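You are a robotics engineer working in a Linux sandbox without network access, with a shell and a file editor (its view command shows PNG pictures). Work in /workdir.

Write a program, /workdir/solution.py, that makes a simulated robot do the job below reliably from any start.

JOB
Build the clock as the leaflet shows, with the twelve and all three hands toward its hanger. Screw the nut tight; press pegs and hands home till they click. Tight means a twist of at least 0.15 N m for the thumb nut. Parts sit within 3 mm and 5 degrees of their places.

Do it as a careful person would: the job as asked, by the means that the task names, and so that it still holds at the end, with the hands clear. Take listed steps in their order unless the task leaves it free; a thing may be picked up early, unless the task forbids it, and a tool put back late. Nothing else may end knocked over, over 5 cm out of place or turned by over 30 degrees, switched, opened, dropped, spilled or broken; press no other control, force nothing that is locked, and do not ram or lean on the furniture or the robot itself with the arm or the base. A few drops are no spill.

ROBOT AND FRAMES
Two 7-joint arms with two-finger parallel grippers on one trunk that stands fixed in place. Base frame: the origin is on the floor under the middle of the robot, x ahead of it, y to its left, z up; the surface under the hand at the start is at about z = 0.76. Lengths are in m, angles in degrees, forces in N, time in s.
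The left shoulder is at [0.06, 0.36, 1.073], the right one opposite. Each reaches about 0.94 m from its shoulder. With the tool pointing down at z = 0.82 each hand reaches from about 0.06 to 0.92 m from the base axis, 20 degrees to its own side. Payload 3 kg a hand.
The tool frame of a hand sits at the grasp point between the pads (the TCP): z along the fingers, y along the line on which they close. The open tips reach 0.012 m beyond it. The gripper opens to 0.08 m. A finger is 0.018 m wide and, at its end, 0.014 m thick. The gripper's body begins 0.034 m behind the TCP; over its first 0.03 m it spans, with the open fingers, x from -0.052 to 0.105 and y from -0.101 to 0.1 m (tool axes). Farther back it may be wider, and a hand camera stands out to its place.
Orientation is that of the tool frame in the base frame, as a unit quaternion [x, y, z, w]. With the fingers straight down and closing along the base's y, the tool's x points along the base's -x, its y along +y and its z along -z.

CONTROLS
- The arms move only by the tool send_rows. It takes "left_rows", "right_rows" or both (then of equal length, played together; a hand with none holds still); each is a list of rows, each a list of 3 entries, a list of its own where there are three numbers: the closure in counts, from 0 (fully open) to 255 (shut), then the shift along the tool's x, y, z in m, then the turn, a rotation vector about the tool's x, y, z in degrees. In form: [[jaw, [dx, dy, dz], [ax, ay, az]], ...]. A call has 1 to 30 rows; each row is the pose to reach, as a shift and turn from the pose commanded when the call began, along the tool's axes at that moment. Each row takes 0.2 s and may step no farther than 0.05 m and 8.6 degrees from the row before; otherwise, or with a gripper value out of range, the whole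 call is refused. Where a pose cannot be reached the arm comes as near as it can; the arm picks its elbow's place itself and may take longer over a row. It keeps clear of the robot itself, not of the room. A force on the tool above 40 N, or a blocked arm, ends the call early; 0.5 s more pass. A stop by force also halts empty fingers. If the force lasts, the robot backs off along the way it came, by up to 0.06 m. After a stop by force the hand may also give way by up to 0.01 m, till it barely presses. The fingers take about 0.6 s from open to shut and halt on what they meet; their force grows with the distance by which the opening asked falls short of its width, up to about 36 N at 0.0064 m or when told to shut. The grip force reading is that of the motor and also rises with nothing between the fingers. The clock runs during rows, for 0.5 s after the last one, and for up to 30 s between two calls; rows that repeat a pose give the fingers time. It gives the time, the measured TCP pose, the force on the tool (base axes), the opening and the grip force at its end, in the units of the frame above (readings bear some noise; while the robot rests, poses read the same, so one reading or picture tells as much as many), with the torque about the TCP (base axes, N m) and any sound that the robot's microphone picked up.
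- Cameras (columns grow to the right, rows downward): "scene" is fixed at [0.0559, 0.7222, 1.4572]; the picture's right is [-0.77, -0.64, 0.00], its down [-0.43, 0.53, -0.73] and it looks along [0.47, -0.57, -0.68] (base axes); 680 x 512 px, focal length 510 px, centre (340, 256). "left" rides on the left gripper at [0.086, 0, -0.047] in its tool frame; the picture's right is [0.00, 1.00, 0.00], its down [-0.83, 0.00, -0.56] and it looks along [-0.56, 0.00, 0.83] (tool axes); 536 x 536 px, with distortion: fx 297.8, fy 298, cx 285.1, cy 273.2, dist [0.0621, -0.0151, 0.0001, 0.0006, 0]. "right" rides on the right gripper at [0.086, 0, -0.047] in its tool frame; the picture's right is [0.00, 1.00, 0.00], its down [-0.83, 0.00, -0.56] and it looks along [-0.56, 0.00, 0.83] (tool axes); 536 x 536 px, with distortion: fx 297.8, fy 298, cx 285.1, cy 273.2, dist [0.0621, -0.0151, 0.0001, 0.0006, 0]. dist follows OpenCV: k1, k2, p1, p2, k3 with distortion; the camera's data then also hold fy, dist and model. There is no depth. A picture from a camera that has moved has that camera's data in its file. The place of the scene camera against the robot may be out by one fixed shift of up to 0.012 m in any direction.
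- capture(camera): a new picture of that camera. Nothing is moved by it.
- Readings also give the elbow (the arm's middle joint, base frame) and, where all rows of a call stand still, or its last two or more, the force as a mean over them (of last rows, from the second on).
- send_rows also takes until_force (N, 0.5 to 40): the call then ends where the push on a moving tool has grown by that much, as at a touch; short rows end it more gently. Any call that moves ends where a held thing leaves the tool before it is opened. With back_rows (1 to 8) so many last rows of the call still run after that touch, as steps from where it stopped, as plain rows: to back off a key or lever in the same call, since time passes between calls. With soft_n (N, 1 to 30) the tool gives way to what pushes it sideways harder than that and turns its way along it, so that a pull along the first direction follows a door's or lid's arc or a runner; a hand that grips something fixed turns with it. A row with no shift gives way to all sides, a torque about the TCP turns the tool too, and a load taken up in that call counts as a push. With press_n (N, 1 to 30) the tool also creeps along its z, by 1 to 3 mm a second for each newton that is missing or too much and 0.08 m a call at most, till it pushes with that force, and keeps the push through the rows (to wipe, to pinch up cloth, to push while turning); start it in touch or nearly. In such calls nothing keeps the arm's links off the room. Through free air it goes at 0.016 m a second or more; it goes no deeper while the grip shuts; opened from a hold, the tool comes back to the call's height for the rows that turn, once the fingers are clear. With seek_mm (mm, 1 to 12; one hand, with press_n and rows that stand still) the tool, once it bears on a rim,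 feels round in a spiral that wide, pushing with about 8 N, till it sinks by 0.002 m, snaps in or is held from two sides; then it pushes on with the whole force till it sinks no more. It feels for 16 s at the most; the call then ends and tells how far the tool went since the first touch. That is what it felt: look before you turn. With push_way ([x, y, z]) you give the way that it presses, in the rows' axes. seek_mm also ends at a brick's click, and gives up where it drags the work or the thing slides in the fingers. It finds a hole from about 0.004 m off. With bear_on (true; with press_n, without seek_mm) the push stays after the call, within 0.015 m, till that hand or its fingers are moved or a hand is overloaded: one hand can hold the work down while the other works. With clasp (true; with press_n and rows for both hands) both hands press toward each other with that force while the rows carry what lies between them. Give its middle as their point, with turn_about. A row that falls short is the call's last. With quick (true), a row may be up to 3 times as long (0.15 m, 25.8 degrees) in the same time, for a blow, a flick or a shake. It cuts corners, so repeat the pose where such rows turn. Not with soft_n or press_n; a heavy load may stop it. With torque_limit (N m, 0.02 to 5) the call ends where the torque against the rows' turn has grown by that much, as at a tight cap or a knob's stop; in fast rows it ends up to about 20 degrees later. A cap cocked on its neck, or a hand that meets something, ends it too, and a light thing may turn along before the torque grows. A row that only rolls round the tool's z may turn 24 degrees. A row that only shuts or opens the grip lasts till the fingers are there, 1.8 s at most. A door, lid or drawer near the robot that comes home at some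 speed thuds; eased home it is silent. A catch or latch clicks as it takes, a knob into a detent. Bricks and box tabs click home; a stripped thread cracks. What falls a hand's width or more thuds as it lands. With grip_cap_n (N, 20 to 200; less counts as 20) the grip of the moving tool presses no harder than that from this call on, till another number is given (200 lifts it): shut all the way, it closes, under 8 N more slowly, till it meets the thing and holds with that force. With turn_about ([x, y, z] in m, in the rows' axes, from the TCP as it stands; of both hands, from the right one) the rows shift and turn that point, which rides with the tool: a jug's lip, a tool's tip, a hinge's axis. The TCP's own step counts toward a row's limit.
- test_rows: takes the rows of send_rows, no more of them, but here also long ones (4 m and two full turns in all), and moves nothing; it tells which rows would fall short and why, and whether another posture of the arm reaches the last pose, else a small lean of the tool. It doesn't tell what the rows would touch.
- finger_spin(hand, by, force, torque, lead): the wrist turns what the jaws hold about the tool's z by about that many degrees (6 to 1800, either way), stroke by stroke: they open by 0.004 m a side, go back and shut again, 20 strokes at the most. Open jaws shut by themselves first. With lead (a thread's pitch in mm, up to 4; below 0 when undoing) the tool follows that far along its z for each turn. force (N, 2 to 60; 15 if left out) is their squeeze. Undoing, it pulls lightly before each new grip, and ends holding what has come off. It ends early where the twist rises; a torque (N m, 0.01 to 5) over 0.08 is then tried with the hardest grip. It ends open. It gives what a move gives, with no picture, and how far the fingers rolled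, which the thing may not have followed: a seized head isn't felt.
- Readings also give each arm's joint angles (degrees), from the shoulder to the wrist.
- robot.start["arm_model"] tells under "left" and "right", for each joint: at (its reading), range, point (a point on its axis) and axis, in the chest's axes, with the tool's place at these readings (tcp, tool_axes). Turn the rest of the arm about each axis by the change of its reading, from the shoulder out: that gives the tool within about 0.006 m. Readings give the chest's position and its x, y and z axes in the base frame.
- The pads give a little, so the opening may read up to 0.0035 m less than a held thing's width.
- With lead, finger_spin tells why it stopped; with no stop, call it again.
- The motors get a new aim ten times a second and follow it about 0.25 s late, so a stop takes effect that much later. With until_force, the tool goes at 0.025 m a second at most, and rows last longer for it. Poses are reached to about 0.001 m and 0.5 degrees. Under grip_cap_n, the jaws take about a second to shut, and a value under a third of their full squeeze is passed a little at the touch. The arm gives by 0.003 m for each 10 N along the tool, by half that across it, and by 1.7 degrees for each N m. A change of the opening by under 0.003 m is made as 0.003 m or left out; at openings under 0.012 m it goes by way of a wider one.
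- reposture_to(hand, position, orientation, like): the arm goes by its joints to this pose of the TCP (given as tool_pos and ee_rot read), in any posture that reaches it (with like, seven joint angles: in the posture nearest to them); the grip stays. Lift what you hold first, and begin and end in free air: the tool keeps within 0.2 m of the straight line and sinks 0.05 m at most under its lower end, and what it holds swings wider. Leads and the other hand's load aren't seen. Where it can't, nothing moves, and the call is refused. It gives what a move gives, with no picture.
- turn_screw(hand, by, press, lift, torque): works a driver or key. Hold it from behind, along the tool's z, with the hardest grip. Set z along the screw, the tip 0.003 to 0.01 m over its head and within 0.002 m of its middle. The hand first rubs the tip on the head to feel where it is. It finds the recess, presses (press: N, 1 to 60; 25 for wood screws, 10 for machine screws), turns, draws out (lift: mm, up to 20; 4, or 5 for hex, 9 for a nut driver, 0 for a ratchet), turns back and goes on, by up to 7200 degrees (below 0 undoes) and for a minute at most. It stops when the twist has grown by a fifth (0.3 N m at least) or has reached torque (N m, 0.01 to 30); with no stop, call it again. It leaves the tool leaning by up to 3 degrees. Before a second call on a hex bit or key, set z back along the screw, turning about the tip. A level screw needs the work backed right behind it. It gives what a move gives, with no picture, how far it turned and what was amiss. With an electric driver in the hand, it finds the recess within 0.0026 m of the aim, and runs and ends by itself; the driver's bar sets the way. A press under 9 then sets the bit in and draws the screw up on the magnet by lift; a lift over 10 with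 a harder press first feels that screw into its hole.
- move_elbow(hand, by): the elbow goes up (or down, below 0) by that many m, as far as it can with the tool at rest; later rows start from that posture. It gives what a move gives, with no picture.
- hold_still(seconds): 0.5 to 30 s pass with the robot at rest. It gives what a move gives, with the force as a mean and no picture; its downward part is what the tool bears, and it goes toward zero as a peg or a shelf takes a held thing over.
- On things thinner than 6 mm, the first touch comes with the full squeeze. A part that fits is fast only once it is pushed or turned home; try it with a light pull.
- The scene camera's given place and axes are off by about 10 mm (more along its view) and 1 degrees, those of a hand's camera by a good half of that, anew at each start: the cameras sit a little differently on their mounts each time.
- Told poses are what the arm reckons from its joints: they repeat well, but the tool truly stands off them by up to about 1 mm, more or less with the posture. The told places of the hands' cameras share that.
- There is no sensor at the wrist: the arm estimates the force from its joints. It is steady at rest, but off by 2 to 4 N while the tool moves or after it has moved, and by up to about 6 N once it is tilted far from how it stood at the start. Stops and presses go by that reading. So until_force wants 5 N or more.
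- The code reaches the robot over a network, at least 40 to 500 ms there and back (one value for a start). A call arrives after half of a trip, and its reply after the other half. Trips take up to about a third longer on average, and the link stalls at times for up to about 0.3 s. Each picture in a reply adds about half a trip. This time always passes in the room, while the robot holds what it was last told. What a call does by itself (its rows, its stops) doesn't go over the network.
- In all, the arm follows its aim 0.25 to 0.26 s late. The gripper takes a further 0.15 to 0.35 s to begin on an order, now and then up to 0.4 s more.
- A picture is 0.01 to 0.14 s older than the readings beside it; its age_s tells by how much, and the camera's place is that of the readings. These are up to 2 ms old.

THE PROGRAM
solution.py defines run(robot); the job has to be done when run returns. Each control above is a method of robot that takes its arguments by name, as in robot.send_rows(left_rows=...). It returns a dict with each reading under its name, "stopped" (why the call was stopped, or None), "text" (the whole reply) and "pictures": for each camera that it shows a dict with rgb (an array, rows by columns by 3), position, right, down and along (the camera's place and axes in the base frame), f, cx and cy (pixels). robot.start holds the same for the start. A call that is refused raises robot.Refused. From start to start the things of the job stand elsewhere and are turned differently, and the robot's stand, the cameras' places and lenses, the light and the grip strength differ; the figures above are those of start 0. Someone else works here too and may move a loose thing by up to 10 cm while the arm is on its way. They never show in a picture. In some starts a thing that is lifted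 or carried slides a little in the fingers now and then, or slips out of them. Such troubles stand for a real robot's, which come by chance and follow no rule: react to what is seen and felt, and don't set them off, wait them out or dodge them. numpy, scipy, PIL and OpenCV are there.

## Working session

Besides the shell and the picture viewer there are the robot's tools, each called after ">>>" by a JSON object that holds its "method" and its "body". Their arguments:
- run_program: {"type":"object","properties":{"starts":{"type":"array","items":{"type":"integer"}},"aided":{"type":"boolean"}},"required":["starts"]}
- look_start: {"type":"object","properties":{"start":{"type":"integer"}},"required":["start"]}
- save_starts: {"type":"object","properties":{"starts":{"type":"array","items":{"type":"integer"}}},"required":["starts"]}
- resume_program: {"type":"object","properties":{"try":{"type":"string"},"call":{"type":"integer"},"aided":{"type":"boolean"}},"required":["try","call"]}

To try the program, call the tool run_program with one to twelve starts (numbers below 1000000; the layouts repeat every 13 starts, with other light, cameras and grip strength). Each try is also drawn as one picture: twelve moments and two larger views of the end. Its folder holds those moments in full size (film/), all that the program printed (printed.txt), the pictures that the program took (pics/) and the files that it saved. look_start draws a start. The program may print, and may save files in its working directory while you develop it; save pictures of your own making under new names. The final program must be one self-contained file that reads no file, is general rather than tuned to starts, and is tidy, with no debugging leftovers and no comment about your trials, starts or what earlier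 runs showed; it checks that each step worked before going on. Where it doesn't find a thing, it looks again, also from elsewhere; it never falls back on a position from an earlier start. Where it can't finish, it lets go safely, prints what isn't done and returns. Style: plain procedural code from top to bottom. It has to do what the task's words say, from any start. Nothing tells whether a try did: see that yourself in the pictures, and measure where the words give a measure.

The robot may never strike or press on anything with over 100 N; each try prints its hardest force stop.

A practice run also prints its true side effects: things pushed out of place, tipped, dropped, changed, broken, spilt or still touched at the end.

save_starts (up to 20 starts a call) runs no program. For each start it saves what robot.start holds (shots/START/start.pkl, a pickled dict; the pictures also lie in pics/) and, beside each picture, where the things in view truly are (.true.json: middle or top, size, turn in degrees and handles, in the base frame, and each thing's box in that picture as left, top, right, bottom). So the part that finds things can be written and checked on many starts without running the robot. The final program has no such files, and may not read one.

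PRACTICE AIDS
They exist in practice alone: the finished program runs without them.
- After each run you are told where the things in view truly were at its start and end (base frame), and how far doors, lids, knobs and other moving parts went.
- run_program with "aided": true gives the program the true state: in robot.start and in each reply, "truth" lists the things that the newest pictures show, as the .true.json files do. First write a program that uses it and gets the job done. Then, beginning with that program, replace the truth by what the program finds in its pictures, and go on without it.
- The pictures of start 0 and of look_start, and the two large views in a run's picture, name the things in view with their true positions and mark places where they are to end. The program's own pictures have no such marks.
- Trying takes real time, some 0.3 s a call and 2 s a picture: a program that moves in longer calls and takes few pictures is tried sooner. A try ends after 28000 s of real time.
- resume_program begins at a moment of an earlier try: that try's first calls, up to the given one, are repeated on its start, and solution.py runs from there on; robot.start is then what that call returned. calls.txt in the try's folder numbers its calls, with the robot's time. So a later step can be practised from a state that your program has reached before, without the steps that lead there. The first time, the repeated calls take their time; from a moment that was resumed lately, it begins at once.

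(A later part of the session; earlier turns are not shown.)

```bash
cd /workdir; cat dev/src/c_shapes.py dev/src/d_room.py
```

```text
# ---------------------------------------------------------------- outlines of the parts

def lathe(*profile):
    """A convex body of revolution about z, from (radius, height) pairs in millimetres."""
    around = np.linspace(0, 2 * np.pi, 20, endpoint=False)
    return np.concatenate([np.c_[r * np.cos(around), r * np.sin(around), np.full(20, z)]
                           for r, z in profile]) / 1000


def blade(height, *profile):
    """A flat, convex strip along x, from (distance, half width) pairs in millimetres."""
    return np.array([[x, side * half, height + rise] for x, half in profile
                     for side in (-1, 1) for rise in (0, 1)]) / 1000


# Each part's frame lies in the middle of its head or hub: z is up on the clock, x along a blade.
PEG_HEAD = lathe((7, -6), (7, 3), (4.5, 6))
PEG_CAP = lathe((7, 3), (4.5, 6))        # an upright peg's sides look dark
PEG = [PEG_HEAD, lathe((3, -6), (3, -12), (2, -13))]
HUB = lathe((7.5, -4.5), (7.5, 4.5))
WHITE_STEP = lathe((2.8, 59), (2.8, 69))        # on the shaft; it hides the gold behind it
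KINDS = {
    'rubber washer': {'colour': 'black', 'width': 0.026, 'height': 0.003,
                      'shape': [lathe((13, -1.5), (13, 1.5))]},
    'brass washer': {'colour': 'gold', 'width': 0.024, 'height': 0.002,
                     'shape': [lathe((12, -1), (12, 1))]},
    'nut': {'colour': 'gold', 'width': 0.027, 'height': 0.009,
            'shape': [lathe((13, -4.5), (13, 4.5))]},
    'red peg': {'colour': 'red', 'width': 0.014, 'height': 0.012, 'shape': PEG},
    'gold peg': {'colour': 'gold', 'width': 0.014, 'height': 0.012, 'shape': PEG},
    'hour hand': {'colour': 'black', 'width': 0.015, 'height': 0.009,
                  'shape': [HUB, blade(-4.5, (0, 2), (30, 1.8)),
                            blade(-4.5, (26, 1.5), (36, 5.5), (50, 0))]},
    'minute hand': {'colour': 'black', 'width': 0.015, 'height': 0.009,
                    'shape': [HUB, blade(-4.5, (0, 2), (50, 1.6)),
                              blade(-4.5, (45, 1.5), (58, 4), (80, 0))]},
    'second hand': {'colour': 'red', 'width': 0.013, 'height': 0.010,
                    'shape': [lathe((6.5, -5), (6.5, 3), (3, 5)), blade(-5, (0, 2), (70, 1.3), (84, 0))]},
    'dial': {'colour': 'blue', 'width': 0.042, 'height': 0.010,
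             'shape': [lathe((21, -5), (21, 5)), lathe((95, -13), (95, -5))]},
}
POINTERS = ('hour hand', 'minute hand', 'second hand')
LOOK_ALIKES = {'nut': 'brass washer', 'brass washer': 'nut',
               'hour hand': 'minute hand', 'minute hand': 'hour hand',
               'red peg': 'second hand', 'second hand': 'red peg'}
STEM_WIDTH, PEG_LENGTH, PEG_TIP = 0.006, 0.019, 0.013
# How high over the mat the middle of each part sits on the shaft.
SEATS = {'rubber washer': 0.0275, 'dial': 0.042, 'brass washer': 0.048, 'nut': 0.053,
         'hour hand': 0.063, 'minute hand': 0.073, 'second hand': 0.083}
# A blurred edge shows in a mask as this power of the share that the part fills.
EDGE_POWER = {'gold': 2.7, 'red': 2.3, 'black': 1.2, 'not white': 1}


def reach_of(shape):
    return max(norm(piece, axis=1).max() for piece in shape)


def make_patch(view, centre, colour, half, step):
    """The colour mask round a point, as a small pinhole camera aimed at that point sees it."""
    eye, camera_axes = camera_pose(view)
    distance = norm(centre - eye)
    along = (centre - eye) / distance
    right = unit(np.cross(camera_axes[:, 1], along))
    down = np.cross(along, right)
    points = plane_points(centre, np.c_[down, right], half, step)
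    colours, seen = sample(view, points)
    mask = fill_holes(colour_mask(colours, seen, colour, step))
    seen &= ~hidden(eye, points, centre, colour)
    grain = max(distance / view['focal'][0], 0.0005)
    blur = max(0.7, 0.8 * grain / step)
    return {'eye': eye, 'axes': np.c_[right, down, along], 'scale': distance / step, 'step': step,
            'mask': mask * seen, 'seen': seen,
            'response': np.linspace(0, 1, 256, dtype=np.float32) ** EDGE_POWER[colour],
            'blur': cv2.getGaussianKernel(2 * int(2.5 * blur + 0.5) + 1, blur),
            'weight': float(0.5 * np.sqrt(step * 0.0005) / grain)}


def silhouette(patch, shape, at, axes):
    """The mask that a shape in this pose would give."""
    size, fine = len(patch['mask']), 2
    canvas = np.zeros((size * fine, size * fine), np.uint8)
    for piece in shape:
        local = (piece @ axes.T + at - patch['eye']) @ patch['axes']
        pixels = local[:, :2] / local[:, 2:] * patch['scale'] * fine + (size * fine - 1) / 2
        hull = cv2.convexHull(np.round(16 * pixels).astype(np.int32))
        cv2.fillConvexPoly(canvas, hull, 0 if piece is WHITE_STEP else 255, shift=4)
    drawn = cv2.resize(canvas, (size, size), interpolation=cv2.INTER_AREA)
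    drawn = cv2.sepFilter2D(drawn, -1, patch['blur'], patch['blur'])
    return cv2.LUT(drawn, patch['response']) * patch['seen']


def mismatch(patches, shape, at, axes):
    return np.concatenate([(silhouette(patch, shape, at, axes) - patch['mask']).ravel() * patch['weight']
                           for patch in patches])


def overlap(patches, shape, at, axes):
    """How well the masks agree with a pose close to its outline, from 0 to 1."""
    both = either = 1e-9
    for patch in patches:
        drawn = silhouette(patch, shape, at, axes)
        near = cv2.dilate((drawn > 0.2).astype(np.uint8), disc(0.003 / patch['step']))
        both += np.minimum(drawn, patch['mask']).sum() * patch['weight']
        either += (np.maximum(drawn, patch['mask']) * near).sum() * patch['weight']
    return both / either if either > 1 else 0


def fit_pose(patches, shape, at, axes, slack, frame=np.eye(3), rounds=8):
    """Move a shape till it matches the patches. Returns its pose and what is left unexplained.

    `slack` tells how far it may be from the given pose: three shifts and three turns along the
    axes of `frame`. Where it is 0 the pose is held.
    """
    slack = np.array(slack, float)
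    free = np.flatnonzero(slack)
    probes = np.repeat([patches[0]['step'], np.degrees(patches[0]['step'] / reach_of(shape))], 3)

    def pose(change):
        return at + frame @ change[:3], turn(frame @ change[3:], 1) @ axes

    def residuals(change):
        return np.r_[mismatch(patches, shape, *pose(change)), change[free] / slack[free]]

    change = np.zeros(6)
    left = residuals(change)
    for _ in range(rounds):
        slopes = np.array([residuals(change + probe / 2) - residuals(change - probe / 2)
                           for probe in np.diag(probes)[free]])
        step = np.zeros(6)
        step[free] = -np.linalg.solve(slopes @ slopes.T, slopes @ left) * probes[free]
        share, tried = min(((k, residuals(change + k * step)) for k in (0.5, 1, 2.5)),
                           key=lambda option: option[1] @ option[1])
        if tried @ tried > left @ left - 0.02:
            break
        change, left = change + share * step, tried
    return (*pose(change), float(left @ left))


# ---------------------------------------------------------------- what stands in the way

TABLE_HEIGHT = 0.76
# Heights over the mat, and outlines in the board frame as (x, y, half length, half width, radius).
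TABLE_TOP, TRAY_TOP, POST_TOP, CASE_RIM, DIAL_FACE = -0.009, 0.010, 0.009, 0.029, 0.037
HANGER_TOP, MOVEMENT_TOP, DIAL_HUB_TOP, THREAD_TOP, SHAFT_TOP = 0.026, 0.026, 0.047, 0.059, 0.083
TABLE_EDGE, TABLE_END, MAT_EDGE = -0.228, -0.388, -0.21
TABLE = (TABLE_EDGE + 1, TABLE_END + 1, 1, 1, 0)
MAT = (MAT_EDGE + 0.165, 0.225, 0.165, 0.42, 0)
TRAY = (0, 0, 0.0625, 0.085, 0)
POSTS = ((0.015, -0.145), (-0.045, -0.145))
WALL = (0, -1.43, 2, 1, 0)
SHELF = (0.78, 0.69, 0.5, 1, 0)     # the back of the table, where tall things stand
FURNITURE_LEEWAY = -0.02            # wall, shelf and leaflet are reckoned this much too large
DIAL_RADIUS, HOLE_RING = 0.095, 0.072
TRAY_HOLES = grid_points([-0.044, 0, 0.044], [-0.066, -0.022, 0.022, 0.066], [0])
DIAL_HOLES = np.array([turn(Z, -30 * hour) @ X * HOLE_RING for hour in range(12)])


def post(point, radius, top, margin):
    """An upright cylinder round a point, as a solid: outline, top and the room to leave it."""
    return (*to_board(point)[:2], 0, 0, radius, top, margin)


def height_of(point):
    return to_board(point)[..., 2]


def supports():
    """The solids on which a part can lie."""
    solids = [(*TABLE, TABLE_TOP, 0.0008), (*MAT, 0, 0.0008), (*TRAY, TRAY_TOP, 0.0012)]
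    if 'face' in board:
        solids.append(post(board['face'], DIAL_RADIUS, DIAL_FACE, 0.0008))
    for part in parts:
        if part['kind'] == 'dial':
            solids.append(post(part['at'], DIAL_RADIUS, height_of(part['at']) - 0.005, 0.0012))
    return solids


def part_solids(part, with_body=True):
    kind, at, axes = KINDS[part['kind']], part['at'], part['axes']
    upright = abs(axes[2, 2]) > 0.8
    solids = []
    if with_body:
        radius = kind['width'] / 2 + (0 if upright else 0.0015)
        top = height_of(at) + (kind['height'] if upright else kind['width']) / 2
        solids.append(post(at, radius, top, 0.001))
        if 'peg' in part['kind']:
            stem = at - 0.0105 * axes[:, 2]
            solids.append(post(stem, 0.004, height_of(stem) + 0.003, 0.001))
    if part['kind'] in POINTERS:
        for distance in np.r_[0.01, 0.014, 0.018, np.arange(0.024, reach_of(kind['shape']), 0.007)]:
            spot, half = at + axes @ [distance, 0, 0.0005 - kind['height'] / 2], 0.002 if distance < 0.02 else 0.004
            solids.append(post(spot, half, height_of(spot) + (0.0005 if upright else half), 0.0008))
    return solids


def obstacles(target=None):
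    """All solids on the board but for the body of the part that is to be gripped."""
    shaft = board['shaft']
    solids = supports() + [(*spot, 0, 0, 0.006, POST_TOP + 0.008, 0.001) for spot in POSTS]
    solids += [post(shaft, 0.092, CASE_RIM, 0.003), post(shaft, 0.012, SHAFT_TOP, 0.005)]
    x, y, _ = to_board(shaft)
    for dx, dy in ((0.1, 0), (-0.1, 0), (0, 0.1), (0, -0.1)):       # the chocks round the case
        solids.append((x + dx, y + dy, 0.007 if dx else 0.03, 0.007 if dy else 0.03, 0, HANGER_TOP, 0.003))
    solids.append(post(shaft + 0.113 * board['hanger'], 0.019, HANGER_TOP, 0.002))
    if 'face' in board:
        solids.append(post(shaft, 0.021, THREAD_TOP, 0.002))
        solids += [post(hole_at(hour), 0.007, DIAL_FACE + 0.012, 0.0015) for hour in board['pegs']]
    for part in parts:
        solids += part_solids(part, part is not target)
    return np.array(solids)


def hole_at(hour):
    return board['face'] + turn(Z, board['twelve']) @ DIAL_HOLES[hour % 12]


def outline_distance(local, solids):
    """For each point of the board frame and each solid, the level distance from its outline."""
    solids = np.asarray(solids)
    beyond = np.abs(local[..., None, :2] - solids[:, :2]) - solids[:, 2:4]
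    return norm(np.maximum(beyond, 0), axis=-1) + np.minimum(beyond.max(-1), 0) - solids[:, 4]


def clearances(points, solids):
    """For each solid, the room that is left between it and the nearest of the points."""
    local = to_board(points)
    gaps = np.maximum(outline_distance(local, solids), local[:, 2:] - solids[:, 5])
    return gaps.min(0) - solids[:, 6]


def room_to_furniture(points, radii=0):
    """The least distance from the wall, the back of the table and the leaflet's sloping stand."""
    local = to_board(points)
    x, y, z = local.T
    wall, shelf = outline_distance(local, [WALL, SHELF]).T
    leaflet = np.max([0.085 - y, 0.81 * (0.15 - x) + 0.58 * (z - TABLE_TOP), z - 0.27], axis=0)
    return np.min(np.min([wall - 0.02, np.maximum(shelf, z - 0.3), leaflet], axis=0) - radii)


def ground_height(point):
    solids = np.array(supports())
    under = outline_distance(to_board(point), solids) < 0
    return solids[under, 5].max(initial=TABLE_TOP)


def rays_to_height(eye, points, height):
    """Where the lines of sight through these points come down to a height over the mat."""
    drop = np.maximum(height_of(eye) - height_of(points), 1e-6)
    return eye + (points - eye) * ((height_of(eye) - height) / drop)[..., None]


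def hidden(eye, points, centre, colour):
    """Which lines of sight tell nothing about a part at `centre`."""
    screens = [post(board['shaft'], 0.093, CASE_RIM, 0)] + supports()[2:]
    blocked = np.zeros(points.shape[:-1], bool)
    for solid in screens:
        if solid[5] > height_of(centre) and outline_distance(to_board(centre), [solid])[0] > -0.003:
            on_top = to_board(rays_to_height(eye, points, solid[5]))
            blocked |= outline_distance(on_top, [solid])[..., 0] < 0
    if colour == 'black':
        blocked |= outline_distance(to_board(rays_to_height(eye, points, TABLE_TOP)), [TABLE])[..., 0] > 0.002
    return blocked


def gripper_points(opening):
    """Points all over the gripper, in the tool frame."""
    inner = opening / 2
    finger = np.r_[grid_points(np.linspace(-0.009, 0.009, 5), inner + np.linspace(0, 0.014, 4), [0.012]),
                   grid_points([-0.009, 0, 0.009], [inner, inner + 0.015], [0.004, -0.004]),
                   grid_points([-0.011, 0, 0.011], [inner + 0.012, inner + 0.022], [-0.016]),
                   grid_points([-0.012, 0, 0.012], [inner + 0.03], [-0.028])]
    return np.r_[finger, finger * [1, -1, 1],
                 grid_points(np.linspace(-0.032, 0.032, 5), np.linspace(-0.101, 0.101, 13), [-0.034]),
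                 grid_points([-0.032, 0.032], [-0.101, 0.101], [-0.09]),
                 grid_points([-0.052], np.linspace(-0.04, 0.04, 5), [-0.06, -0.095]),
                 grid_points([0.07, 0.088, 0.105], [-0.016, 0, 0.016], [-0.03])]


def carried_points(arm):
    """Points on the gripper as it stands and on its load, in the tool frame."""
    points = gripper_points(max(float(reading(arm, 'finger_gap')), 0.02))
    load = arms[arm]['load']
    if load:
        outline = np.concatenate(KINDS[load['kind']]['shape'])
        points = np.r_[points, outline @ load['axes'].T + load['at']]
    return points


def arm_balls(arm, joints):
    """Middles and radii of balls that fill the arm from the shoulder to the fingers."""
    at, axes, points, _ = forward(arm, joints)
    flange = at - 0.2 * axes[:, 2]
    links = np.r_[np.linspace(points[0], points[2], 4), np.linspace(points[3], points[4], 6), [flange]]
    hand = np.array([[0, 0, -0.13], [0, -0.065, -0.07], [0, 0, -0.07], [0, 0.065, -0.07],
                     [0.086, 0, -0.047], [0, 0, -0.01]])
    return (np.r_[links, hand @ axes.T + at],
            np.r_[[0.08] * 6, [0.07] * 5, 0.055, 0.045, 0.05, 0.045, 0.025, 0.03])


def room_for_links(arm, joints):
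    middles, radii = arm_balls(arm, joints)
    return room_to_furniture(middles[:12], radii[:12]) if 'at' in board else 1


def room_between(arm, joints, other_joints):
    (mine, my_radii), (its, its_radii) = arm_balls(arm, joints), arm_balls(OTHER[arm], other_joints)
    return np.min(norm(mine[:, None] - its, axis=2) - my_radii[:, None] - its_radii)


# ---------------------------------------------------------------- long moves

def posture_for(arm, at, axes, swings=(0, -25, 25)):
    """A posture for the pose that keeps the arm's links off the furniture, or None."""
    for swing in swings:
        joints = solve_joints(arm, at, axes, swing)
        if joints is not None and room_for_links(arm, joints) > 0:
            return joints
    return None


def joint_path(stops):
    path = [stops[0]]
    for start, end in zip(stops, stops[1:]):
        path += list(np.linspace(start, end, 3 + int(np.abs(end - start).max() / 5))[1:])
    return path


def keeps_room(rooms, wanted):
    """Whether a path has the wanted room all along, or about as much as its ends have."""
    return min(rooms) > min(wanted, rooms[0] - 0.002, rooms[-1] - 0.002)


def clear_of_things(arm, path):
    points = carried_points(arm)
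    solids = obstacles() if 'at' in board else None
    rooms = []
    for joints in path:
        at, axes, _, _ = forward(arm, joints)
        placed = points @ axes.T + at
        if solids is None:
            rooms.append(placed[:, 2].min() - 0.95)
        else:
            rooms.append(min(clearances(placed, solids).min(), room_to_furniture(placed),
                             room_for_links(arm, joints)))
    return keeps_room(rooms, 0.018)


def clear_of_arm(arm, path, other_joints, wanted=0.05):
    rooms = [room_between(arm, joints, other_joints) for joints in path]
    return min(rooms) > min(wanted, rooms[0] - 0.002)


def routes(arm, goal):
    """Lists of postures that lead to the goal clear of all things, the shortest first."""
    start = reading(arm, 'joint angles')

    def raised(joints, rise):
        at, axes, _, _ = forward(arm, joints)
        inward = -0.4 * rise * unit(level(at - forward(arm, joints)[2][0])) * (joints[3] < 100)
        return refine_joints(arm, joints, at + rise * Z + inward, axes)

    options = [[]]
    for rise in (0.05, 0.12, 0.25):
        above_start, above_goal = raised(start, rise), raised(goal, rise)
        options += [[above_goal], [above_start], [above_start, above_goal]]
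    for stops in options:
        if all(within_range(arm, stop, 1) for stop in stops):
            path = joint_path([start, *stops, goal])
            if clear_of_things(arm, path):
                yield [*stops, goal], path


def check_load(arm, reply):
    """Raise a setback if the part has left the fingers."""
    load = arms[arm]['load']
    if load and ('left the tool' in (reply['stopped'] or '')
                 or reading(arm, 'finger_gap') < min(load['width'] - 0.0035, 0.7 * load['width'])):
        arms[arm]['load'] = None
        raise Setback(f'the {load["kind"]} slipped out of the fingers')


def follow(arm, stops):
    """Go from posture to posture. A way that the robot refuses is tried in shorter pieces."""
    for joints in stops:
        at, axes, _, _ = forward(arm, joints)
        try:
            reply = call('reposture_to', hand=arm, position=at.tolist(), like=joints.tolist(),
                         orientation=Rotation.from_matrix(axes).as_quat().tolist())
        except Setback:
            start = reading(arm, 'joint angles')
            if np.abs(joints - start).max() > 12:
                follow(arm, [(start + joints) / 2, joints])
                continue
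            reply = move(arm, at, axes, step=0.02)
        adopt_pose(arm)
        arms[arm]['aim'] = arms[arm]['axes']
        check_load(arm, reply)
        if reply['stopped'] or norm(arms[arm]['at'] - at) > 0.01:
            raise Setback(f'the {arm} arm did not get where it was sent')


def rest_postures(arm):
    spots = ([0.42, 0.36, 1.06], [0.42, 0.39, 1.22], [0.36, 0.39, 1.42], [0.3, 0.62, 1.2])
    return [solve_joints(arm, spot * np.array([1, SIDE[arm], 1]), attitude(0)) for spot in spots]


def step_aside(arm, goal):
    """Move an arm to a resting posture, if there is a way past the other one."""
    for stops, path in routes(arm, goal):
        if clear_of_arm(arm, path, reading(OTHER[arm], 'joint angles')):
            follow(arm, stops)
            return True
    return False


def make_room(arm, path, wanted):
    """See to it that the other arm is clear of this arm's path. Returns whether it is."""
    other = OTHER[arm]
    if clear_of_arm(arm, path, reading(other, 'joint angles'), wanted):
        return True
    nearest = rest_postures(other)[0]
    return any(clear_of_arm(arm, path, rest, wanted)
               and (step_aside(other, rest) or step_aside(other, nearest) and step_aside(other, rest))
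               for rest in rest_postures(other))


def travel(arm, joints, axes, company=False):
    """Go through free air to a posture. The other arm makes room, unless its company is wanted."""
    for wanted in (0.01,) if company else (0.05, 0.025):
        for stops, path in routes(arm, joints):
            if (clear_of_arm(arm, path, reading(OTHER[arm], 'joint angles'), wanted) if company
                    else make_room(arm, path, wanted)):
                follow(arm, stops)
                arms[arm]['aim'] = axes
                return
    board['blocked'].append((arm, forward(arm, joints)[0]))
    raise Setback(f'there is no free way for the {arm} arm')


def reach_in(arm, at):
    """A guarded move along the tool's axis. Returns by how much it falls short.

    The force readings are rough, so a stop counts only if it comes again.
    """
    for _ in range(3):
        stopped = move(arm, at, step=0.005, until_force=TOUCH)['stopped']
        missing = (at - arms[arm]['at']) @ arms[arm]['aim'][:, 2] if stopped else 0
        if missing < 0.003:
            break
    return missing


def carry(arm, at, **limits):
    """A straight move that must end with the load still in the fingers."""
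    reply = move(arm, at, **limits)
    check_load(arm, reply)
    return reply
```

```bash
cd /workdir; cat dev/src/e_find.py
```

```text
# ---------------------------------------------------------------- finding the board

def view_pose(target, distance, yaw, pitch):
    """The tool pose from which the hand camera looks at a point."""
    axes = attitude(yaw, pitch)
    return target - axes @ (distance * np.array([-0.56, 0, 0.83]) + CAMERA_AT), axes


def look_from(arm, poses, furniture=0.008):
    """Take a picture from the first of these poses that is free and in reach; None if none is."""
    points = carried_points(arm)
    for at, axes in poses:
        placed = points @ axes.T + at
        if 'at' in board and (clearances(placed, obstacles()).min() < 0.008 or room_to_furniture(placed) < furniture):
            continue
        joints = posture_for(arm, at, axes)
        if joints is not None:
            travel(arm, joints, axes)
            return look(arm)
    return None


def balance_white(views, points):
    """Scale a camera's colours so that the mat, seen at these points, is grey."""
    state = arms[views[0]['arm']]
    samples = [sample(view, points) for view in views]
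    middle = np.median(np.concatenate([colours[seen] for colours, seen in samples]), axis=0)
    state['balance'] = (state['balance'] * middle[1] / middle).astype(np.float32)


def spot_board(view):
    """Make out the peg tray and the case in an overhead picture. Returns whether both show."""
    step, mat_height = 0.002, TABLE_HEIGHT - TABLE_TOP
    points = plane_points(np.array([0.55, 0, mat_height + TRAY_TOP]), np.eye(3), (0.35, 0.55), step)
    balance_white([view], points[100:250, 100:400])
    colours, seen = sample(view, points)
    light, redness, yellowness = tints(colours)
    usual = np.median(light[100:250, 100:400][seen[100:250, 100:400]])
    wood = seen & (redness > 0.1) & (yellowness > 0.1) & (light > usual - 0.4)
    wood = cv2.morphologyEx(ndimage.binary_fill_holes(wood).astype(np.uint8), cv2.MORPH_OPEN, disc(7))
    brown = (seen & (redness > 0.1) & (light < usual - 0.15)).astype(np.float32)
    ring = disc(0.088 / step).astype(np.float32)
    roundness = cv2.filter2D(brown + np.float32(0.3) * ~seen, -1, ring / ring.sum(),
                             borderType=cv2.BORDER_CONSTANT)
    for outline in cv2.findContours(wood, cv2.RETR_EXTERNAL, cv2.CHAIN_APPROX_NONE)[0]:
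        corners = points[outline[:, 0, 1], outline[:, 0, 0], :2].astype(np.float32)
        centre, sides, slant = cv2.minAreaRect(corners)
        if np.abs(np.sort(sides) - [2 * TRAY[2], 2 * TRAY[3]]).max() < 0.015 and roundness.max() > 0.5:
            case = points[np.unravel_index(roundness.argmax(), roundness.shape)]
            axes = turn(Z, wrap(slant + (90 if sides[0] > sides[1] else 0), 180))
            board.update(at=np.array([*centre, mat_height]), axes=axes, hanger=axes[:, 0])
            board['shaft'] = at_height(rays_to_height(camera_pose(view)[0], case, CASE_RIM / 2), 0)
            return True
    return False


def find_board():
    for arm in ARMS:
        set_opening(arm, FULL_OPENING)
    for x, y in ((0.52, -0.06), (0.58, -0.15), (0.46, -0.1), (0.52, 0.04), (0.5, -0.3)):
        view = look_from('right', [(np.array([x, y, 1.11]), attitude(0, 30))])
        if view and spot_board(view):
            return
    raise Setback('the peg tray and the case are not in sight')


def fit_holes(views, pattern, at, yaw, slack, tolerance, calibration=None):
    """Fit a level pattern of holes to the dark spots in the views.

    `slack` tells how far x, y, z and yaw may change. With a calibration, that of the camera is
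    fitted too. Returns position, yaw, calibration and the number of spots that agree.
    """
    start = np.r_[at, yaw, [] if calibration is None else calibration]
    slack = np.r_[slack, [] if calibration is None else [0.02] * 3 + [2] * 3]
    half = np.abs(pattern[:, :2]).max(0) + tolerance + 0.008

    def holes(values):
        return pattern @ turn(Z, values[3]).T + values[:3]

    pixels = []
    for view in views:
        spots = np.reshape(dark_spots(view, at, turn(Z, yaw), half), (-1, 3))
        apart = norm(spots[:, None] - holes(start), axis=2)
        near = apart.min(1) < tolerance
        pixels.append((view, project(view, spots[near]), apart.argmin(1)[near]))

    def residuals(values):
        trial = None if calibration is None else values[4:]
        return np.concatenate([(project(view, holes(values)[which], trial) - seen).ravel() * 2
                               for view, seen, which in pixels] + [(values - start) / slack])

    fit = least_squares(residuals, start, loss='soft_l1', x_scale=slack)
    misses = norm(fit.fun[:-len(start)].reshape(-1, 2), axis=1) / 2
    return fit.x[:3], fit.x[3], fit.x[4:], int(np.sum(misses < 2))


def calibrate(arm):
    """Find how the camera sits on the hand, from the tray's holes seen from several sides.

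    The first arm fixes the board frame; the other one's readings are shifted to agree with it.
    """
    state, views, offsets = arms[arm], [], []
    set_opening(arm, FULL_OPENING)
    for aside, yaw, pitch, distance in ((0.13, 0, 25, 0.24), (-0.13, 0, 25, 0.24), (0, -35, 10, 0.16),
                                        (0, 10, -5, 0.15), (0, 45, 32, 0.17), (0, 80, 0, 0.15), (0, 115, 22, 0.17)):
        target = from_board(0, aside if arm == ARMS[0] else max(aside, 0), TRAY_TOP)
        view = look_from(arm, [view_pose(target, distance, -SIDE[arm] * (yaw + extra), lean)
                               for extra in (0, 20, -20) for lean in (pitch, pitch / 2, 0)])
        if view:
            views.append(view)
            offsets.append(view['at'] - tool_pose(arm)[0])
    if len(views) < 4:
        raise Setback(f'the {arm} arm cannot look at the tray from enough sides')
    offset = np.mean(offsets, axis=0)
    for view in views:
        view['at'] = view['at'] - offset
    balance_white(views, plane_points(from_board(-0.13, -0.02, 0), board['axes'], (0.055, 0.14), 0.003))
    at, yaw = from_board(0, 0, TRAY_TOP), heading(board['axes'][:, 0])
    slack = [0.03, 0.03, 0.00002, 10 if arm == ARMS[0] else 0.02]
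    for tolerance in (0.021, 0.008, 0.002):
        at, yaw, state['calibration'], count = fit_holes(
            views, TRAY_HOLES, at, yaw, slack, tolerance, state['calibration'])
    if count < 4 * len(views):
        raise Setback(f'the {arm} camera does not make out the holes of the tray')
    if arm == ARMS[0]:
        board.update(at=at - TRAY_TOP * Z, axes=turn(Z, yaw))
    state['offset'] = state['offset'] + offset + level(at - board['at'])


# ---------------------------------------------------------------- finding the clock

def shaft_shape():
    """The shaft and what there is of gold round it at this stage, from the mat's level up."""
    fitted = board['fitted']
    foot = 47 if 'dial' in fitted else 29 if 'rubber washer' in fitted else 26
    rings = [piece + SEATS[name] * Z for name in ('brass washer', 'nut') if name in fitted
             for piece in KINDS[name]['shape']]
    return rings + [lathe((4, foot), (4, 59)), WHITE_STEP, lathe((1.5, 69), (1.5, 77))]


def screen_off(patch, shape, at, axes):
    """Leave out of a patch what this shape may cover."""
    covered = (silhouette(patch, shape, at, axes) > 0.1).astype(np.uint8)
    patch['seen'] = patch['seen'] & (cv2.dilate(covered, disc(0.0008 / patch['step'])) == 0)
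    patch['mask'] = patch['mask'] * patch['seen']


def locate_shaft(views, search=0.0):
    """Measure where the shaft stands. Returns whether the pictures bear it out."""
    shape, guess = shaft_shape(), board['shaft']
    patches = []
    for view in views:
        patch = make_patch(view, guess + 0.055 * Z, 'gold', 0.034 + search, 0.0004 + search / 40)
        load = arms[view['arm']]['load']
        if load:
            screen_off(patch, KINDS[load['kind']]['shape'], view['at'] + view['axes'] @ load['at'],
                       view['axes'] @ load['axes'])
        for name, seat in SEATS.items():
            if name in POINTERS and name in board['fitted']:
                screen_off(patch, KINDS[name]['shape'], guess + seat * Z, turn(Z, heading(board['hanger'])))
        patches.append(patch)
    span = np.linspace(-1, 1, 9) * max(search, 0.004)
    start = min(guess + grid_points(span, span, [0]),
                key=lambda at: np.sum(mismatch(patches, shape, at, np.eye(3)) ** 2))
    at, axes, _ = fit_pose(patches, shape, at_height(start, 0), np.eye(3), [0.01, 0.01, 0.0003, 0, 0, 0])
    found = overlap(patches, shape, at, axes) > 0.45
    if found:
        if 'face' in board:
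            board['face'] = board['face'] + level(at - guess)
        board['shaft'] = at
    return found


def locate_hanger(view):
    """Find the way from the shaft to the brass hanger. Returns whether it shows."""
    bearings = np.radians(np.arange(0, 360, 0.25))
    ways = np.c_[np.cos(bearings), np.sin(bearings), 0 * bearings]
    radii = np.linspace(0.097, 0.126, 30)
    colours, seen = sample(view, at_height(board['shaft'], HANGER_TOP) + ways[:, None] * radii[:, None])
    gold = colour_mask(colours, seen, 'gold', 0.001).mean(1)
    share = ndimage.uniform_filter1d(gold, 52, mode='wrap')
    near = ways @ ways[share.argmax()] > np.cos(np.radians(8.5))
    if share.max() < 0.5 or seen[near].mean() < 0.98:
        return False
    board['hanger'] = unit(gold[near] @ ways[near])
    return True


def flower_heading(views, face, yaw):
    """At which of twelve headings, 30 degrees apart, the blue flower is; None if glare hides it."""
    headings = yaw + np.arange(0, 360, 30)
    points = np.concatenate([plane_points(face + turn(Z, way) @ X * 0.038, np.eye(3), 0.008, 0.001)
                             for way in headings])
    blueness = np.zeros(12)
    for view in views:
        colours, seen = sample(view, points)
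        tint = np.where(seen, -tints(colours)[2], np.nan).reshape(12, -1).mean(1)
        if np.isfinite(tint).sum() > 3:
            blueness = np.fmax(blueness, tint - np.nanpercentile(tint, 70))
    second, first = np.sort(blueness)[-2:]
    return wrap(headings[blueness.argmax()]) if first > max(0.12, second + 0.07) else None


def measure_dial(views, face, expected=None):
    """The dial's pose from a rough place of its face, or None.

    The holes give its heading but for whole hours. The flower tells the twelve, or else the
    heading that is expected.
    """
    spots = [spot - face for view in views for spot in dark_spots(view, face, np.eye(3), 0.09)]
    phases = [np.exp(12j * np.radians(heading(spot))) for spot in spots if abs(norm(spot) - HOLE_RING) < 0.012]
    yaw = np.angle(np.sum(phases), deg=True) / 12
    for tolerance in (0.016, 0.003):
        face, yaw, _, count = fit_holes(views, DIAL_HOLES, face, yaw, [0.02, 0.02, 0.005, 20], tolerance)
    twelve = flower_heading(views, face, yaw)
    if twelve is None and expected is not None and abs(wrap(yaw - expected, 30)) < 6:
        twelve = expected + wrap(yaw - expected, 30)
    return (face + 0.005 * Z, turn(Z, twelve)) if count >= 6 and twelve is not None else None


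def spot_rim(views):
    """About where the face of the loose dial is, by its blue rim; or None."""
    step = 0.002
    points = plane_points(from_board(0, 0.25, 0.008), board['axes'], (0.35, 0.7), step)
    rim = disc(0.096 / step) - np.pad(disc(0.086 / step), 5)
    blue = np.max([colour_mask(*sample(view, points), 'blue', step) for view in views], axis=0)
    share = cv2.filter2D(blue, -1, rim / np.float32(rim.sum()), borderType=cv2.BORDER_CONSTANT)
    return points[np.unravel_index(share.argmax(), share.shape)] if share.max() > 0.12 else None


# ---------------------------------------------------------------- finding loose parts

def come_to_ground(eye, point):
    """The place on this line of sight that lies just over the tray, the mat or the like."""
    for top in sorted({solid[5] for solid in supports()}, reverse=True):
        spot = rays_to_height(eye, point, top + 0.005)
        if ground_height(spot) >= top:
            break
    return spot


def sightings_in(view, colour, centre, half):
    """Places where a patch of this colour is thick enough for a head or a hub, with its size."""
    step = 0.001
    points = plane_points(at_height(centre, 0.005), board['axes'], half, step)
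    mask = fill_holes(colour_mask(*sample(view, points), colour, step)) > 0.5
    depth = cv2.distanceTransform(mask.astype(np.uint8), cv2.DIST_L2, 5) * step
    peaks = (depth > 0.0036) & (depth < 0.022) & (depth >= cv2.dilate(depth, disc(6)) - 0.0003)
    labels, count = ndimage.label(peaks, np.ones((3, 3)))
    eye = camera_pose(view)[0]
    middles = np.round(ndimage.center_of_mass(peaks, labels, range(1, count + 1))).astype(int)
    return [(depth[row, column], come_to_ground(eye, points[row, column])) for row, column in middles]


def could_be_loose(spot):
    """Whether a part might lie here, and not a piece of the clock, the leaflet or the floor."""
    x, y, _ = to_board(spot)
    from_shaft = level(spot - board['shaft'])
    on_hanger = 0.08 < from_shaft @ board['hanger'] < 0.148 and norm(np.cross(from_shaft, board['hanger'])) < 0.02
    on_leaflet = x > 0.2 and y > 0.1
    seated = any(norm(level(spot - hole_at(hour))) < 0.011 for hour in board['pegs'])
    return (x > TABLE_EDGE - 0.003 and y > TABLE_END and norm(from_shaft) > 0.022
            and not (on_hanger or on_leaflet or seated))


def resting_poses(name, spot):
    """The ways in which such a part can lie at a place, as (shape, position, axes)."""
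    kind, ground = KINDS[name], ground_height(spot)
    shape = kind['shape']
    flat, side = (at_height(spot, ground + kind[size] / 2) for size in ('height', 'width'))
    if 'washer' in name:
        on_post = min(norm(to_board(spot)[:2] - centre) for centre in POSTS) < 0.008
        return [(shape, flat + on_post * POST_TOP * Z, np.eye(3))]
    if name == 'nut':
        return [(shape, flat, np.eye(3))] + [(shape, side, turn(Z, yaw) @ turn(Y, 90)) for yaw in range(0, 180, 30)]
    if 'peg' in name:
        poses = [(shape, side, turn(Z, yaw) @ turn(Y, 90)) for yaw in range(0, 360, 20)]
        poses += [(shape, side, turn(Z, yaw) @ turn(Y, 134)) for yaw in range(0, 360, 30)]     # on the bevel
        holes = [from_board(*hole) for hole in TRAY_HOLES] + [hole_at(hour) for hour in range(12) if 'face' in board]
        if norm(level(spot - holes), axis=1).min() < 0.009:
            return poses + [([PEG_HEAD], flat, np.eye(3))]
        return poses + [(shape, flat, turn(X, 180)), (shape, at_height(spot, ground + PEG_TIP), np.eye(3))]
    dip = np.degrees(kind['width'] / 2 / reach_of(shape))
    rolls = ((flat, np.eye(3)), (flat, turn(Y, 1.1 * dip) @ turn(X, 180)),
             (side, turn(Y, dip) @ turn(X, 90)), (side, turn(Y, dip) @ turn(X, -90)))
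    return [(shape, at, turn(Z, yaw) @ roll) for yaw in range(0, 360, 5) for at, roll in rolls]


def grounds_near(spot):
    return {ground_height(spot + shift) for shift in grid_points([-0.014, 0, 0.014], [-0.014, 0, 0.014], [0])}


def peg_kind(hour):
    return 'red peg' if hour % 3 == 0 else 'gold peg'


def still_loose(name):
    if 'peg' in name:
        return any(peg_kind(hour) == name for hour in range(1, 13) if hour not in board['pegs'])
    return name not in board['fitted']


def loose_patches(views, centre, colour, half, step):
    """Patches round a loose part, without the pegs of its colour that are home in the dial."""
    patches = [make_patch(view, centre, colour, half, step) for view in views]
    for hour in board['pegs']:
        if peg_kind(hour) == f'{colour} peg' and norm(hole_at(hour) - centre) < half + 0.03:
            for patch in patches:
                screen_off(patch, [PEG_HEAD], hole_at(hour) + 0.006 * Z, np.eye(3))
    return patches


def best_guess(views, colour, spot, uneven):
    """The kind and the resting pose that explain the views best, with that pose roughly fitted."""
    guesses = []
    for name, kind in KINDS.items():
        if kind['colour'] != colour or not still_loose(name):
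            continue
        half = 0.094 if name in POINTERS else 0.028
        patches = loose_patches(views, spot, colour, half, 0.001)
        blank = sum(np.sum((patch['mask'] * patch['weight']) ** 2) for patch in patches)
        tried = []
        for pose in sorted(resting_poses(name, spot), key=lambda pose: np.sum(mismatch(patches, *pose) ** 2)):
            if len(tried) < 6 and all(norm(rotation_vector(pose[2] @ other.T)) > 25 for other in tried):
                tried.append(pose[2])
                slack = [0.01, 0.01, 0.004 if uneven else 0.001, 1, 1, 30]
                at, axes, left = fit_pose(patches, *pose, slack, rounds=5)
                guesses.append((blank - left, name, pose, at, axes))
    return max(guesses, key=lambda guess: guess[0])[1:] if guesses else None


def identify(views, colour, spot):
    """The part of this colour that best explains what the views show at a place; or None."""
    def in_sight(view):
        return sample(view, plane_points(spot, np.eye(3), 0.006, 0.003))[1].mean() > 0.7

    views = sorted(filter(in_sight, views), key=lambda view: norm(camera_pose(view)[0] - spot))[:3]
    grounds = grounds_near(spot)
    uneven = len(grounds) > 1
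    guess = views and best_guess(views, colour, spot, uneven)
    if not guess:
        return None
    name, (shape, rest_at, rest_axes), at, axes = guess
    eye = camera_pose(views[0])[0]
    step = 0.0005 if norm(eye - spot) < 0.2 else 0.0008
    patches = loose_patches(views, at, colour, reach_of(shape) + 0.008, step)
    axes = axes @ align(rest_axes[2], axes[2])
    at, axes, left = fit_pose(patches, shape, at, axes, [0.01, 0.01, 0.003 if uneven else 0.001, 0, 0, 30])
    leaning = fit_pose(patches, shape, at, axes, [0.01, 0.01, 0.003, 12, 12, 30])
    leans = left - leaning[2] > (0.15 if uneven else 0.4) * left and norm(rotation_vector(leaning[1] @ axes.T)) > 6
    if leans:
        at, axes, _ = leaning
    quality = overlap(patches, shape, at, axes)
    # What a part rests on tells its height better than the pictures do.
    height = min((ground + height_of(rest_at) - ground_height(spot) for ground in grounds),
                 key=lambda height: abs(height - height_of(at)))
    if not leans and (len(views) == 1 or abs(height - height_of(at)) < 0.004):
        at = at_height(rays_to_height(eye, at, np.clip(height_of(at), height - 0.0015, height + 0.0015)), height)
    return {'kind': name, 'at': at, 'axes': axes, 'quality': quality} if quality > 0.5 else None


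def covered_by_part(spot, found):
    solids = [solid for part in found for solid in part_solids(part)]
    return bool(solids) and outline_distance(to_board(spot), solids).min() < 0.004


def find_parts(views, colours, centre, half):
    """All loose parts of these colours that the views show in a stretch of the table."""
    found = []
    for colour in colours:
        sightings = [each for view in views for each in sightings_in(view, colour, centre, half)]
        tried, same_colour = [], []
        for _, spot in sorted(sightings, key=lambda sighting: -sighting[0]):
            fresh = all(norm(spot - other) > 0.006 for other in tried) and not covered_by_part(spot, same_colour)
            if fresh and could_be_loose(spot):
                tried.append(spot)
                part = identify(views, colour, spot)
                if part and could_be_loose(part['at']) and not covered_by_part(part['at'], same_colour):
                    same_colour.append(part)
        found += same_colour
    return found


def survey(closely=False):
    """Look over the whole work place and list the loose parts anew. Returns the views."""
    if closely:
        stations = [(x, y, 0.24) for y in np.arange(-0.3, 0.7, 0.16) for x in (-0.14, 0.1)]
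    else:
        stations = [(-0.04, y, 0.33) for y in (-0.2, -0.02, 0.17, 0.33, 0.52)]
    views = []
    for x, y, distance in stations:
        arm = 'right' if y < 0.2 else 'left'
        if reading(arm, 'finger_gap') < FULL_OPENING - 0.005:
            set_opening(arm, FULL_OPENING)
        views.append(look_from(arm, [view_pose(from_board(x + (30 - pitch) * 0.002, y, 0), distance, yaw, pitch)
                                     for yaw in (0, -40, 40) for pitch in (30, 20, 10, 0)]))
    views = [view for view in views if view]
    inspected = [part for part in parts if part.get('looks')]
    parts.clear()
    face = None if 'dial' in board['fitted'] else spot_rim(views)
    if face is not None:
        pose = measure_dial(views, face)
        at, axes = pose or (face + 0.005 * Z, np.eye(3))
        parts.append({'kind': 'dial', 'at': at, 'axes': axes, 'twelve known': bool(pose)})
    for part in find_parts(views, ('gold', 'red', 'black'), from_board(0.03, 0.17, 0), (0.28, 0.64)):
        # What was seen from close by is trusted more, as long as the part has kept its place.
        parts.append(next((old for old in inspected if norm(old['at'] - part['at']) < 0.005), part))
    return views
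```

```bash
cd /workdir; cat dev/build.sh; echo ------; cat dev/xr.py; echo ------; cat dev/x6.py; echo ------; cat dev/ed.py; echo ------; cat dev/off.py; echo -----; cat dev/t18.py; echo -----; cat dev/lg.sh; ls dev; ls runs | tail -20; nproc
```

```text
#!/bin/bash
# build.sh [extra.py]  -> debug build;  build.sh final -> final build
cd /workdir
if [ "$1" = final ]; then cat dev/src/*.py > solution.py; else cat dev/src/*.py dev/debug.py $1 > solution.py; fi
python -m pyflakes solution.py 2>/dev/null; python -m py_compile solution.py && wc -l solution.py
------

def restore(robot,run,n):
    start=robot.start
    d=_pk.load(open(f'/workdir/runs/{run}/v{n:03d}.pkl','rb'))
    st=_pk.load(open('/workdir/shots/0/start.pkl','rb'))
    robot_state.update(robot=robot, readings=dict(start), model=start.get('arm_model',st['arm_model']), clicks=0,
                       chest_at=np.array(start['chest position']), chest_axes=np.transpose(start['chest axes']))
    arms.update(d['arms']); board.clear(); board.update(blocked=[]); board.update(d['board']); parts[:]=d['parts']
    for h in ARMS: adopt_pose(h); arms[h]['aim']=arms[h]['axes']
------

def restore(robot,run,n):
    start=robot.start
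    d=_pk.load(open(f'/workdir/runs/{run}/v{n:03d}.pkl','rb'))
    st=_pk.load(open('/workdir/shots/0/start.pkl','rb'))
    robot_state.update(robot=robot, readings=dict(start), model=start.get('arm_model',st['arm_model']), clicks=0,
                       chest_at=np.array(start['chest position']), chest_axes=np.transpose(start['chest axes']))
    arms.update(d['arms']); board.clear(); board.update(blocked=[]); board.update(d['board']); parts[:]=d['parts']
    for h in ARMS: adopt_pose(h); arms[h]['aim']=arms[h]['axes']
def run(robot):
    restore(robot,'032_start123',111)
    try:
        insert_peg('left',5); board['clicks before 5']=0; board['last arm']='left'
        for h in (5,7,8,10,11): attempt(set_peg,h)
    except Exception: _print(_tb.format_exc()[-1200:])
------
def sub(p,a,b):
    p='/workdir/dev/src/'+p+'.py'; s=open(p).read(); assert s.count(a)==1,(p,s.count(a),a); open(p,'w').write(s.replace(a,b))
def setdef(p,name,text):
    """replace the top-level function `name` by text"""
    import re
    p='/workdir/dev/src/'+p+'.py'; s=open(p).read(); a=s.index(f'\ndef {name}(')+1
    m=re.search(r'\n\n\n(?=\S)',s[a:]); b=a+m.start() if m else len(s.rstrip('\n'))
    text=text.strip('\n')
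    open(p,'w').write(s[:a]+text+s[b:] if text else s[:a]+s[b+3:])
------
import glob,pickle,os,time,sys
from mont import mont
for f in sorted(glob.glob('/workdir/dev/src/*.py')): exec(compile(open(f).read(),f,'exec'))
np.set_printoptions(suppress=True,precision=4,linewidth=170)
def load(f): return pickle.load(open(f,'rb'))
class Fake:
    class Refused(Exception): pass
    def capture(s,camera): return {'pictures':{camera:s.pic},'text':''}
fake=Fake(); _st=load('/workdir/shots/0/start.pkl')
robot_state.update(clicks=0,robot=fake,readings=dict(_st),model=_st['arm_model'],chest_at=np.array(_st['chest position']),chest_axes=np.array(_st['chest axes']).T)
for h in ARMS:
    M=tool_pose(h)[1].T@told_axes(_st['pictures'][h]); c=np.load(f'/tmp/c_{h}.npy')
    arms[h]={'mount':M,'calibration':np.r_[M@c[:3],np.degrees(M@c[3:])],'balance':np.ones(3,np.float32),'load':None,'offset':np.array([-.0004,-.0002,-.0022]) if h=='right' else np.array([0,0,.0006])}
arms['right']['calibration']=np.r_[np.array([2.17,-3.26,1.84])/1000,.1,.21,-.23]; arms['left']['calibration']=np.r_[np.array([-9.27,-2.97,9.95])/1000,-.32,-.14,.38]
board.update(at=np.array([.4797,-.125,.7685]),axes=np.eye(3))
def load_view(f,h):
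    pic=load(f); fake.pic=pic; r=robot_state['readings']; r[h+'_tool_pos']=pic['tcp']; r[h+'_finger_gap']=pic.get('gap',0.08)
    v=look(h); v['truth']=pic.get('truth'); return v
def wb(v,box):
    r0,r1,c0,c1=box; m=np.median(v['rgb'][r0:r1,c0:c1].reshape(-1,3),0); arms[v['arm']]['balance']=(m[1]/m).astype(np.float32)
def overlay(view,centre,colour,half,step,shape=None,at=None,axes=None,z=3):
    p=make_patch(view,centre,colour,half,step)
    c,_=sample(view,plane_points(centre,np.c_[p['axes'][:,1],p['axes'][:,0]],half,step))
    im=cv2.resize(np.clip(c[...,::-1],0,255).astype(np.uint8),None,fx=z,fy=z,interpolation=cv2.INTER_CUBIC)
    def cont(m,col):
        cs,_=cv2.findContours((cv2.resize(m.astype(np.float32),None,fx=z,fy=z)>0.5).astype(np.uint8),cv2.RETR_LIST,cv2.CHAIN_APPROX_NONE); cv2.drawContours(im,cs,-1,col,1)
    cont(p['mask'],(255,255,0))
    if shape is not None: cont(silhouette(p,shape,at,axes),(255,0,255))
    return im

def vload(f):
    """load a vNNN.pkl view of the debug build and restore the state"""
    d=load(f); rgb=cv2.imdecode(d['png'],1)[...,::-1]
    for h in ARMS: arms[h]=d['arms'][h]; robot_state['readings'][h+'_joint angles']=d['joints'][h]
    board.clear(); board.update(blocked=[]); board.update(d['board']); parts[:]=d['parts']
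    v={k:d[k] for k in ('arm','at','axes','focal','centre','warp','gap','truth','n')}
    v['raw']=rgb; v['rgb']=cv2.GaussianBlur(rgb.astype(np.float32),(0,0),0.7); v['open']=beside_fingers(v)
    robot_state['readings'][v['arm']+'_finger_gap']=v['gap']
    return v
def vs_(run,ns): return [vload(f'/workdir/runs/{run}/v{n:03d}.pkl') for n in ns]
def show(items,out='/tmp/o.png',z=2,cols=4):
    """items: (view, centre, colour, half, step, part or None)"""
    ims=[]
    for v,c,col,half,step,p in items:
        im=overlay(v,c,col,half,step,*((KINDS[p['kind']]['shape'],p['at'],p['axes']) if p else ()),z=z); ims.append(cv2.resize(im,(330,330),interpolation=cv2.INTER_AREA))
    while len(ims)%cols: ims.append(0*ims[0])
    cv2.imwrite(out,np.vstack([np.hstack(ims[i:i+cols]) for i in range(0,len(ims),cols)]))
-----
exec(open('off.py').read())
ims=[]
for n in (2,3,9,41,48,59,78,100):
    v=vs_('033_start123',[n])[0]; a=v['arm']; see_tip(v); l=arms[a]['load']
    at,ax=v['at']+v['axes']@l['at'],v['axes']@l['axes']
    ims.append(cv2.resize(overlay(v,at-0.005*Z,'not white',0.018,0.0003,PEG,at,ax),(380,380)))
cv2.imwrite('/tmp/o.png',np.vstack([np.hstack(ims[:4]),np.hstack(ims[4:])]))
-----
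#!/bin/bash
# lg.sh run from_call to_call [width] [exclude-regex]
awk -v a=$2 -v b=$3 '/^\[[0-9]+ /{n=substr($1,2)+0; if(n>=a&&n<=b)print}' /workdir/runs/$1/log.txt | sed -E 's/^\[([0-9]+) [0-9]+s [0-9]+w\]/\1/; s/ [0-9.]+c / /; s/ +/ /g; s/, /,/g; s/; the commanded pose now.*//; s/stopped in row ([0-9]+) \([a-z]+ hand\): the force on the tool changed by as much as was asked/TOUCH r\1/; s/send_rows //; s/.until_force.: /uf/' | grep -Ev "${5:-^$}" | cut -c1-${4:-150}
build.sh
cal1.py
cal2.py
debug.py
e1.py
e10.py
e11.py
e12.py
e13.py
e14.py
e15.py
e16.py
e17.py
e18.py
e2.py
e3.py
e4.py
e5.py
e6.py
e7.py
e8.py
e9.py
ed.py
geo.py
kin.py
lg.sh
lib0.py
lib1.py
mont.py
off.py
src
sv.py
t1.py
t10.py
t11.py
t12.py
t13.py
t14.py
t15.py
t16.py
t17.py
t18.py
t2.py
t5.py
t6.py
t7.py
t8.py
t9.py
v.py
x1.py
x2.py
x3.py
x3a.py
x4.py
x5.py
x6.py
xr.py
027_start7
028_start1
028_start10
028_start12
028_start9
029_start108
029_start111
029_start112
029_start114
030_start112
031_start112
032_start117
032_start118
032_start119
032_start120
032_start121
032_start122
032_start123
032_start124
033_start123
2
```

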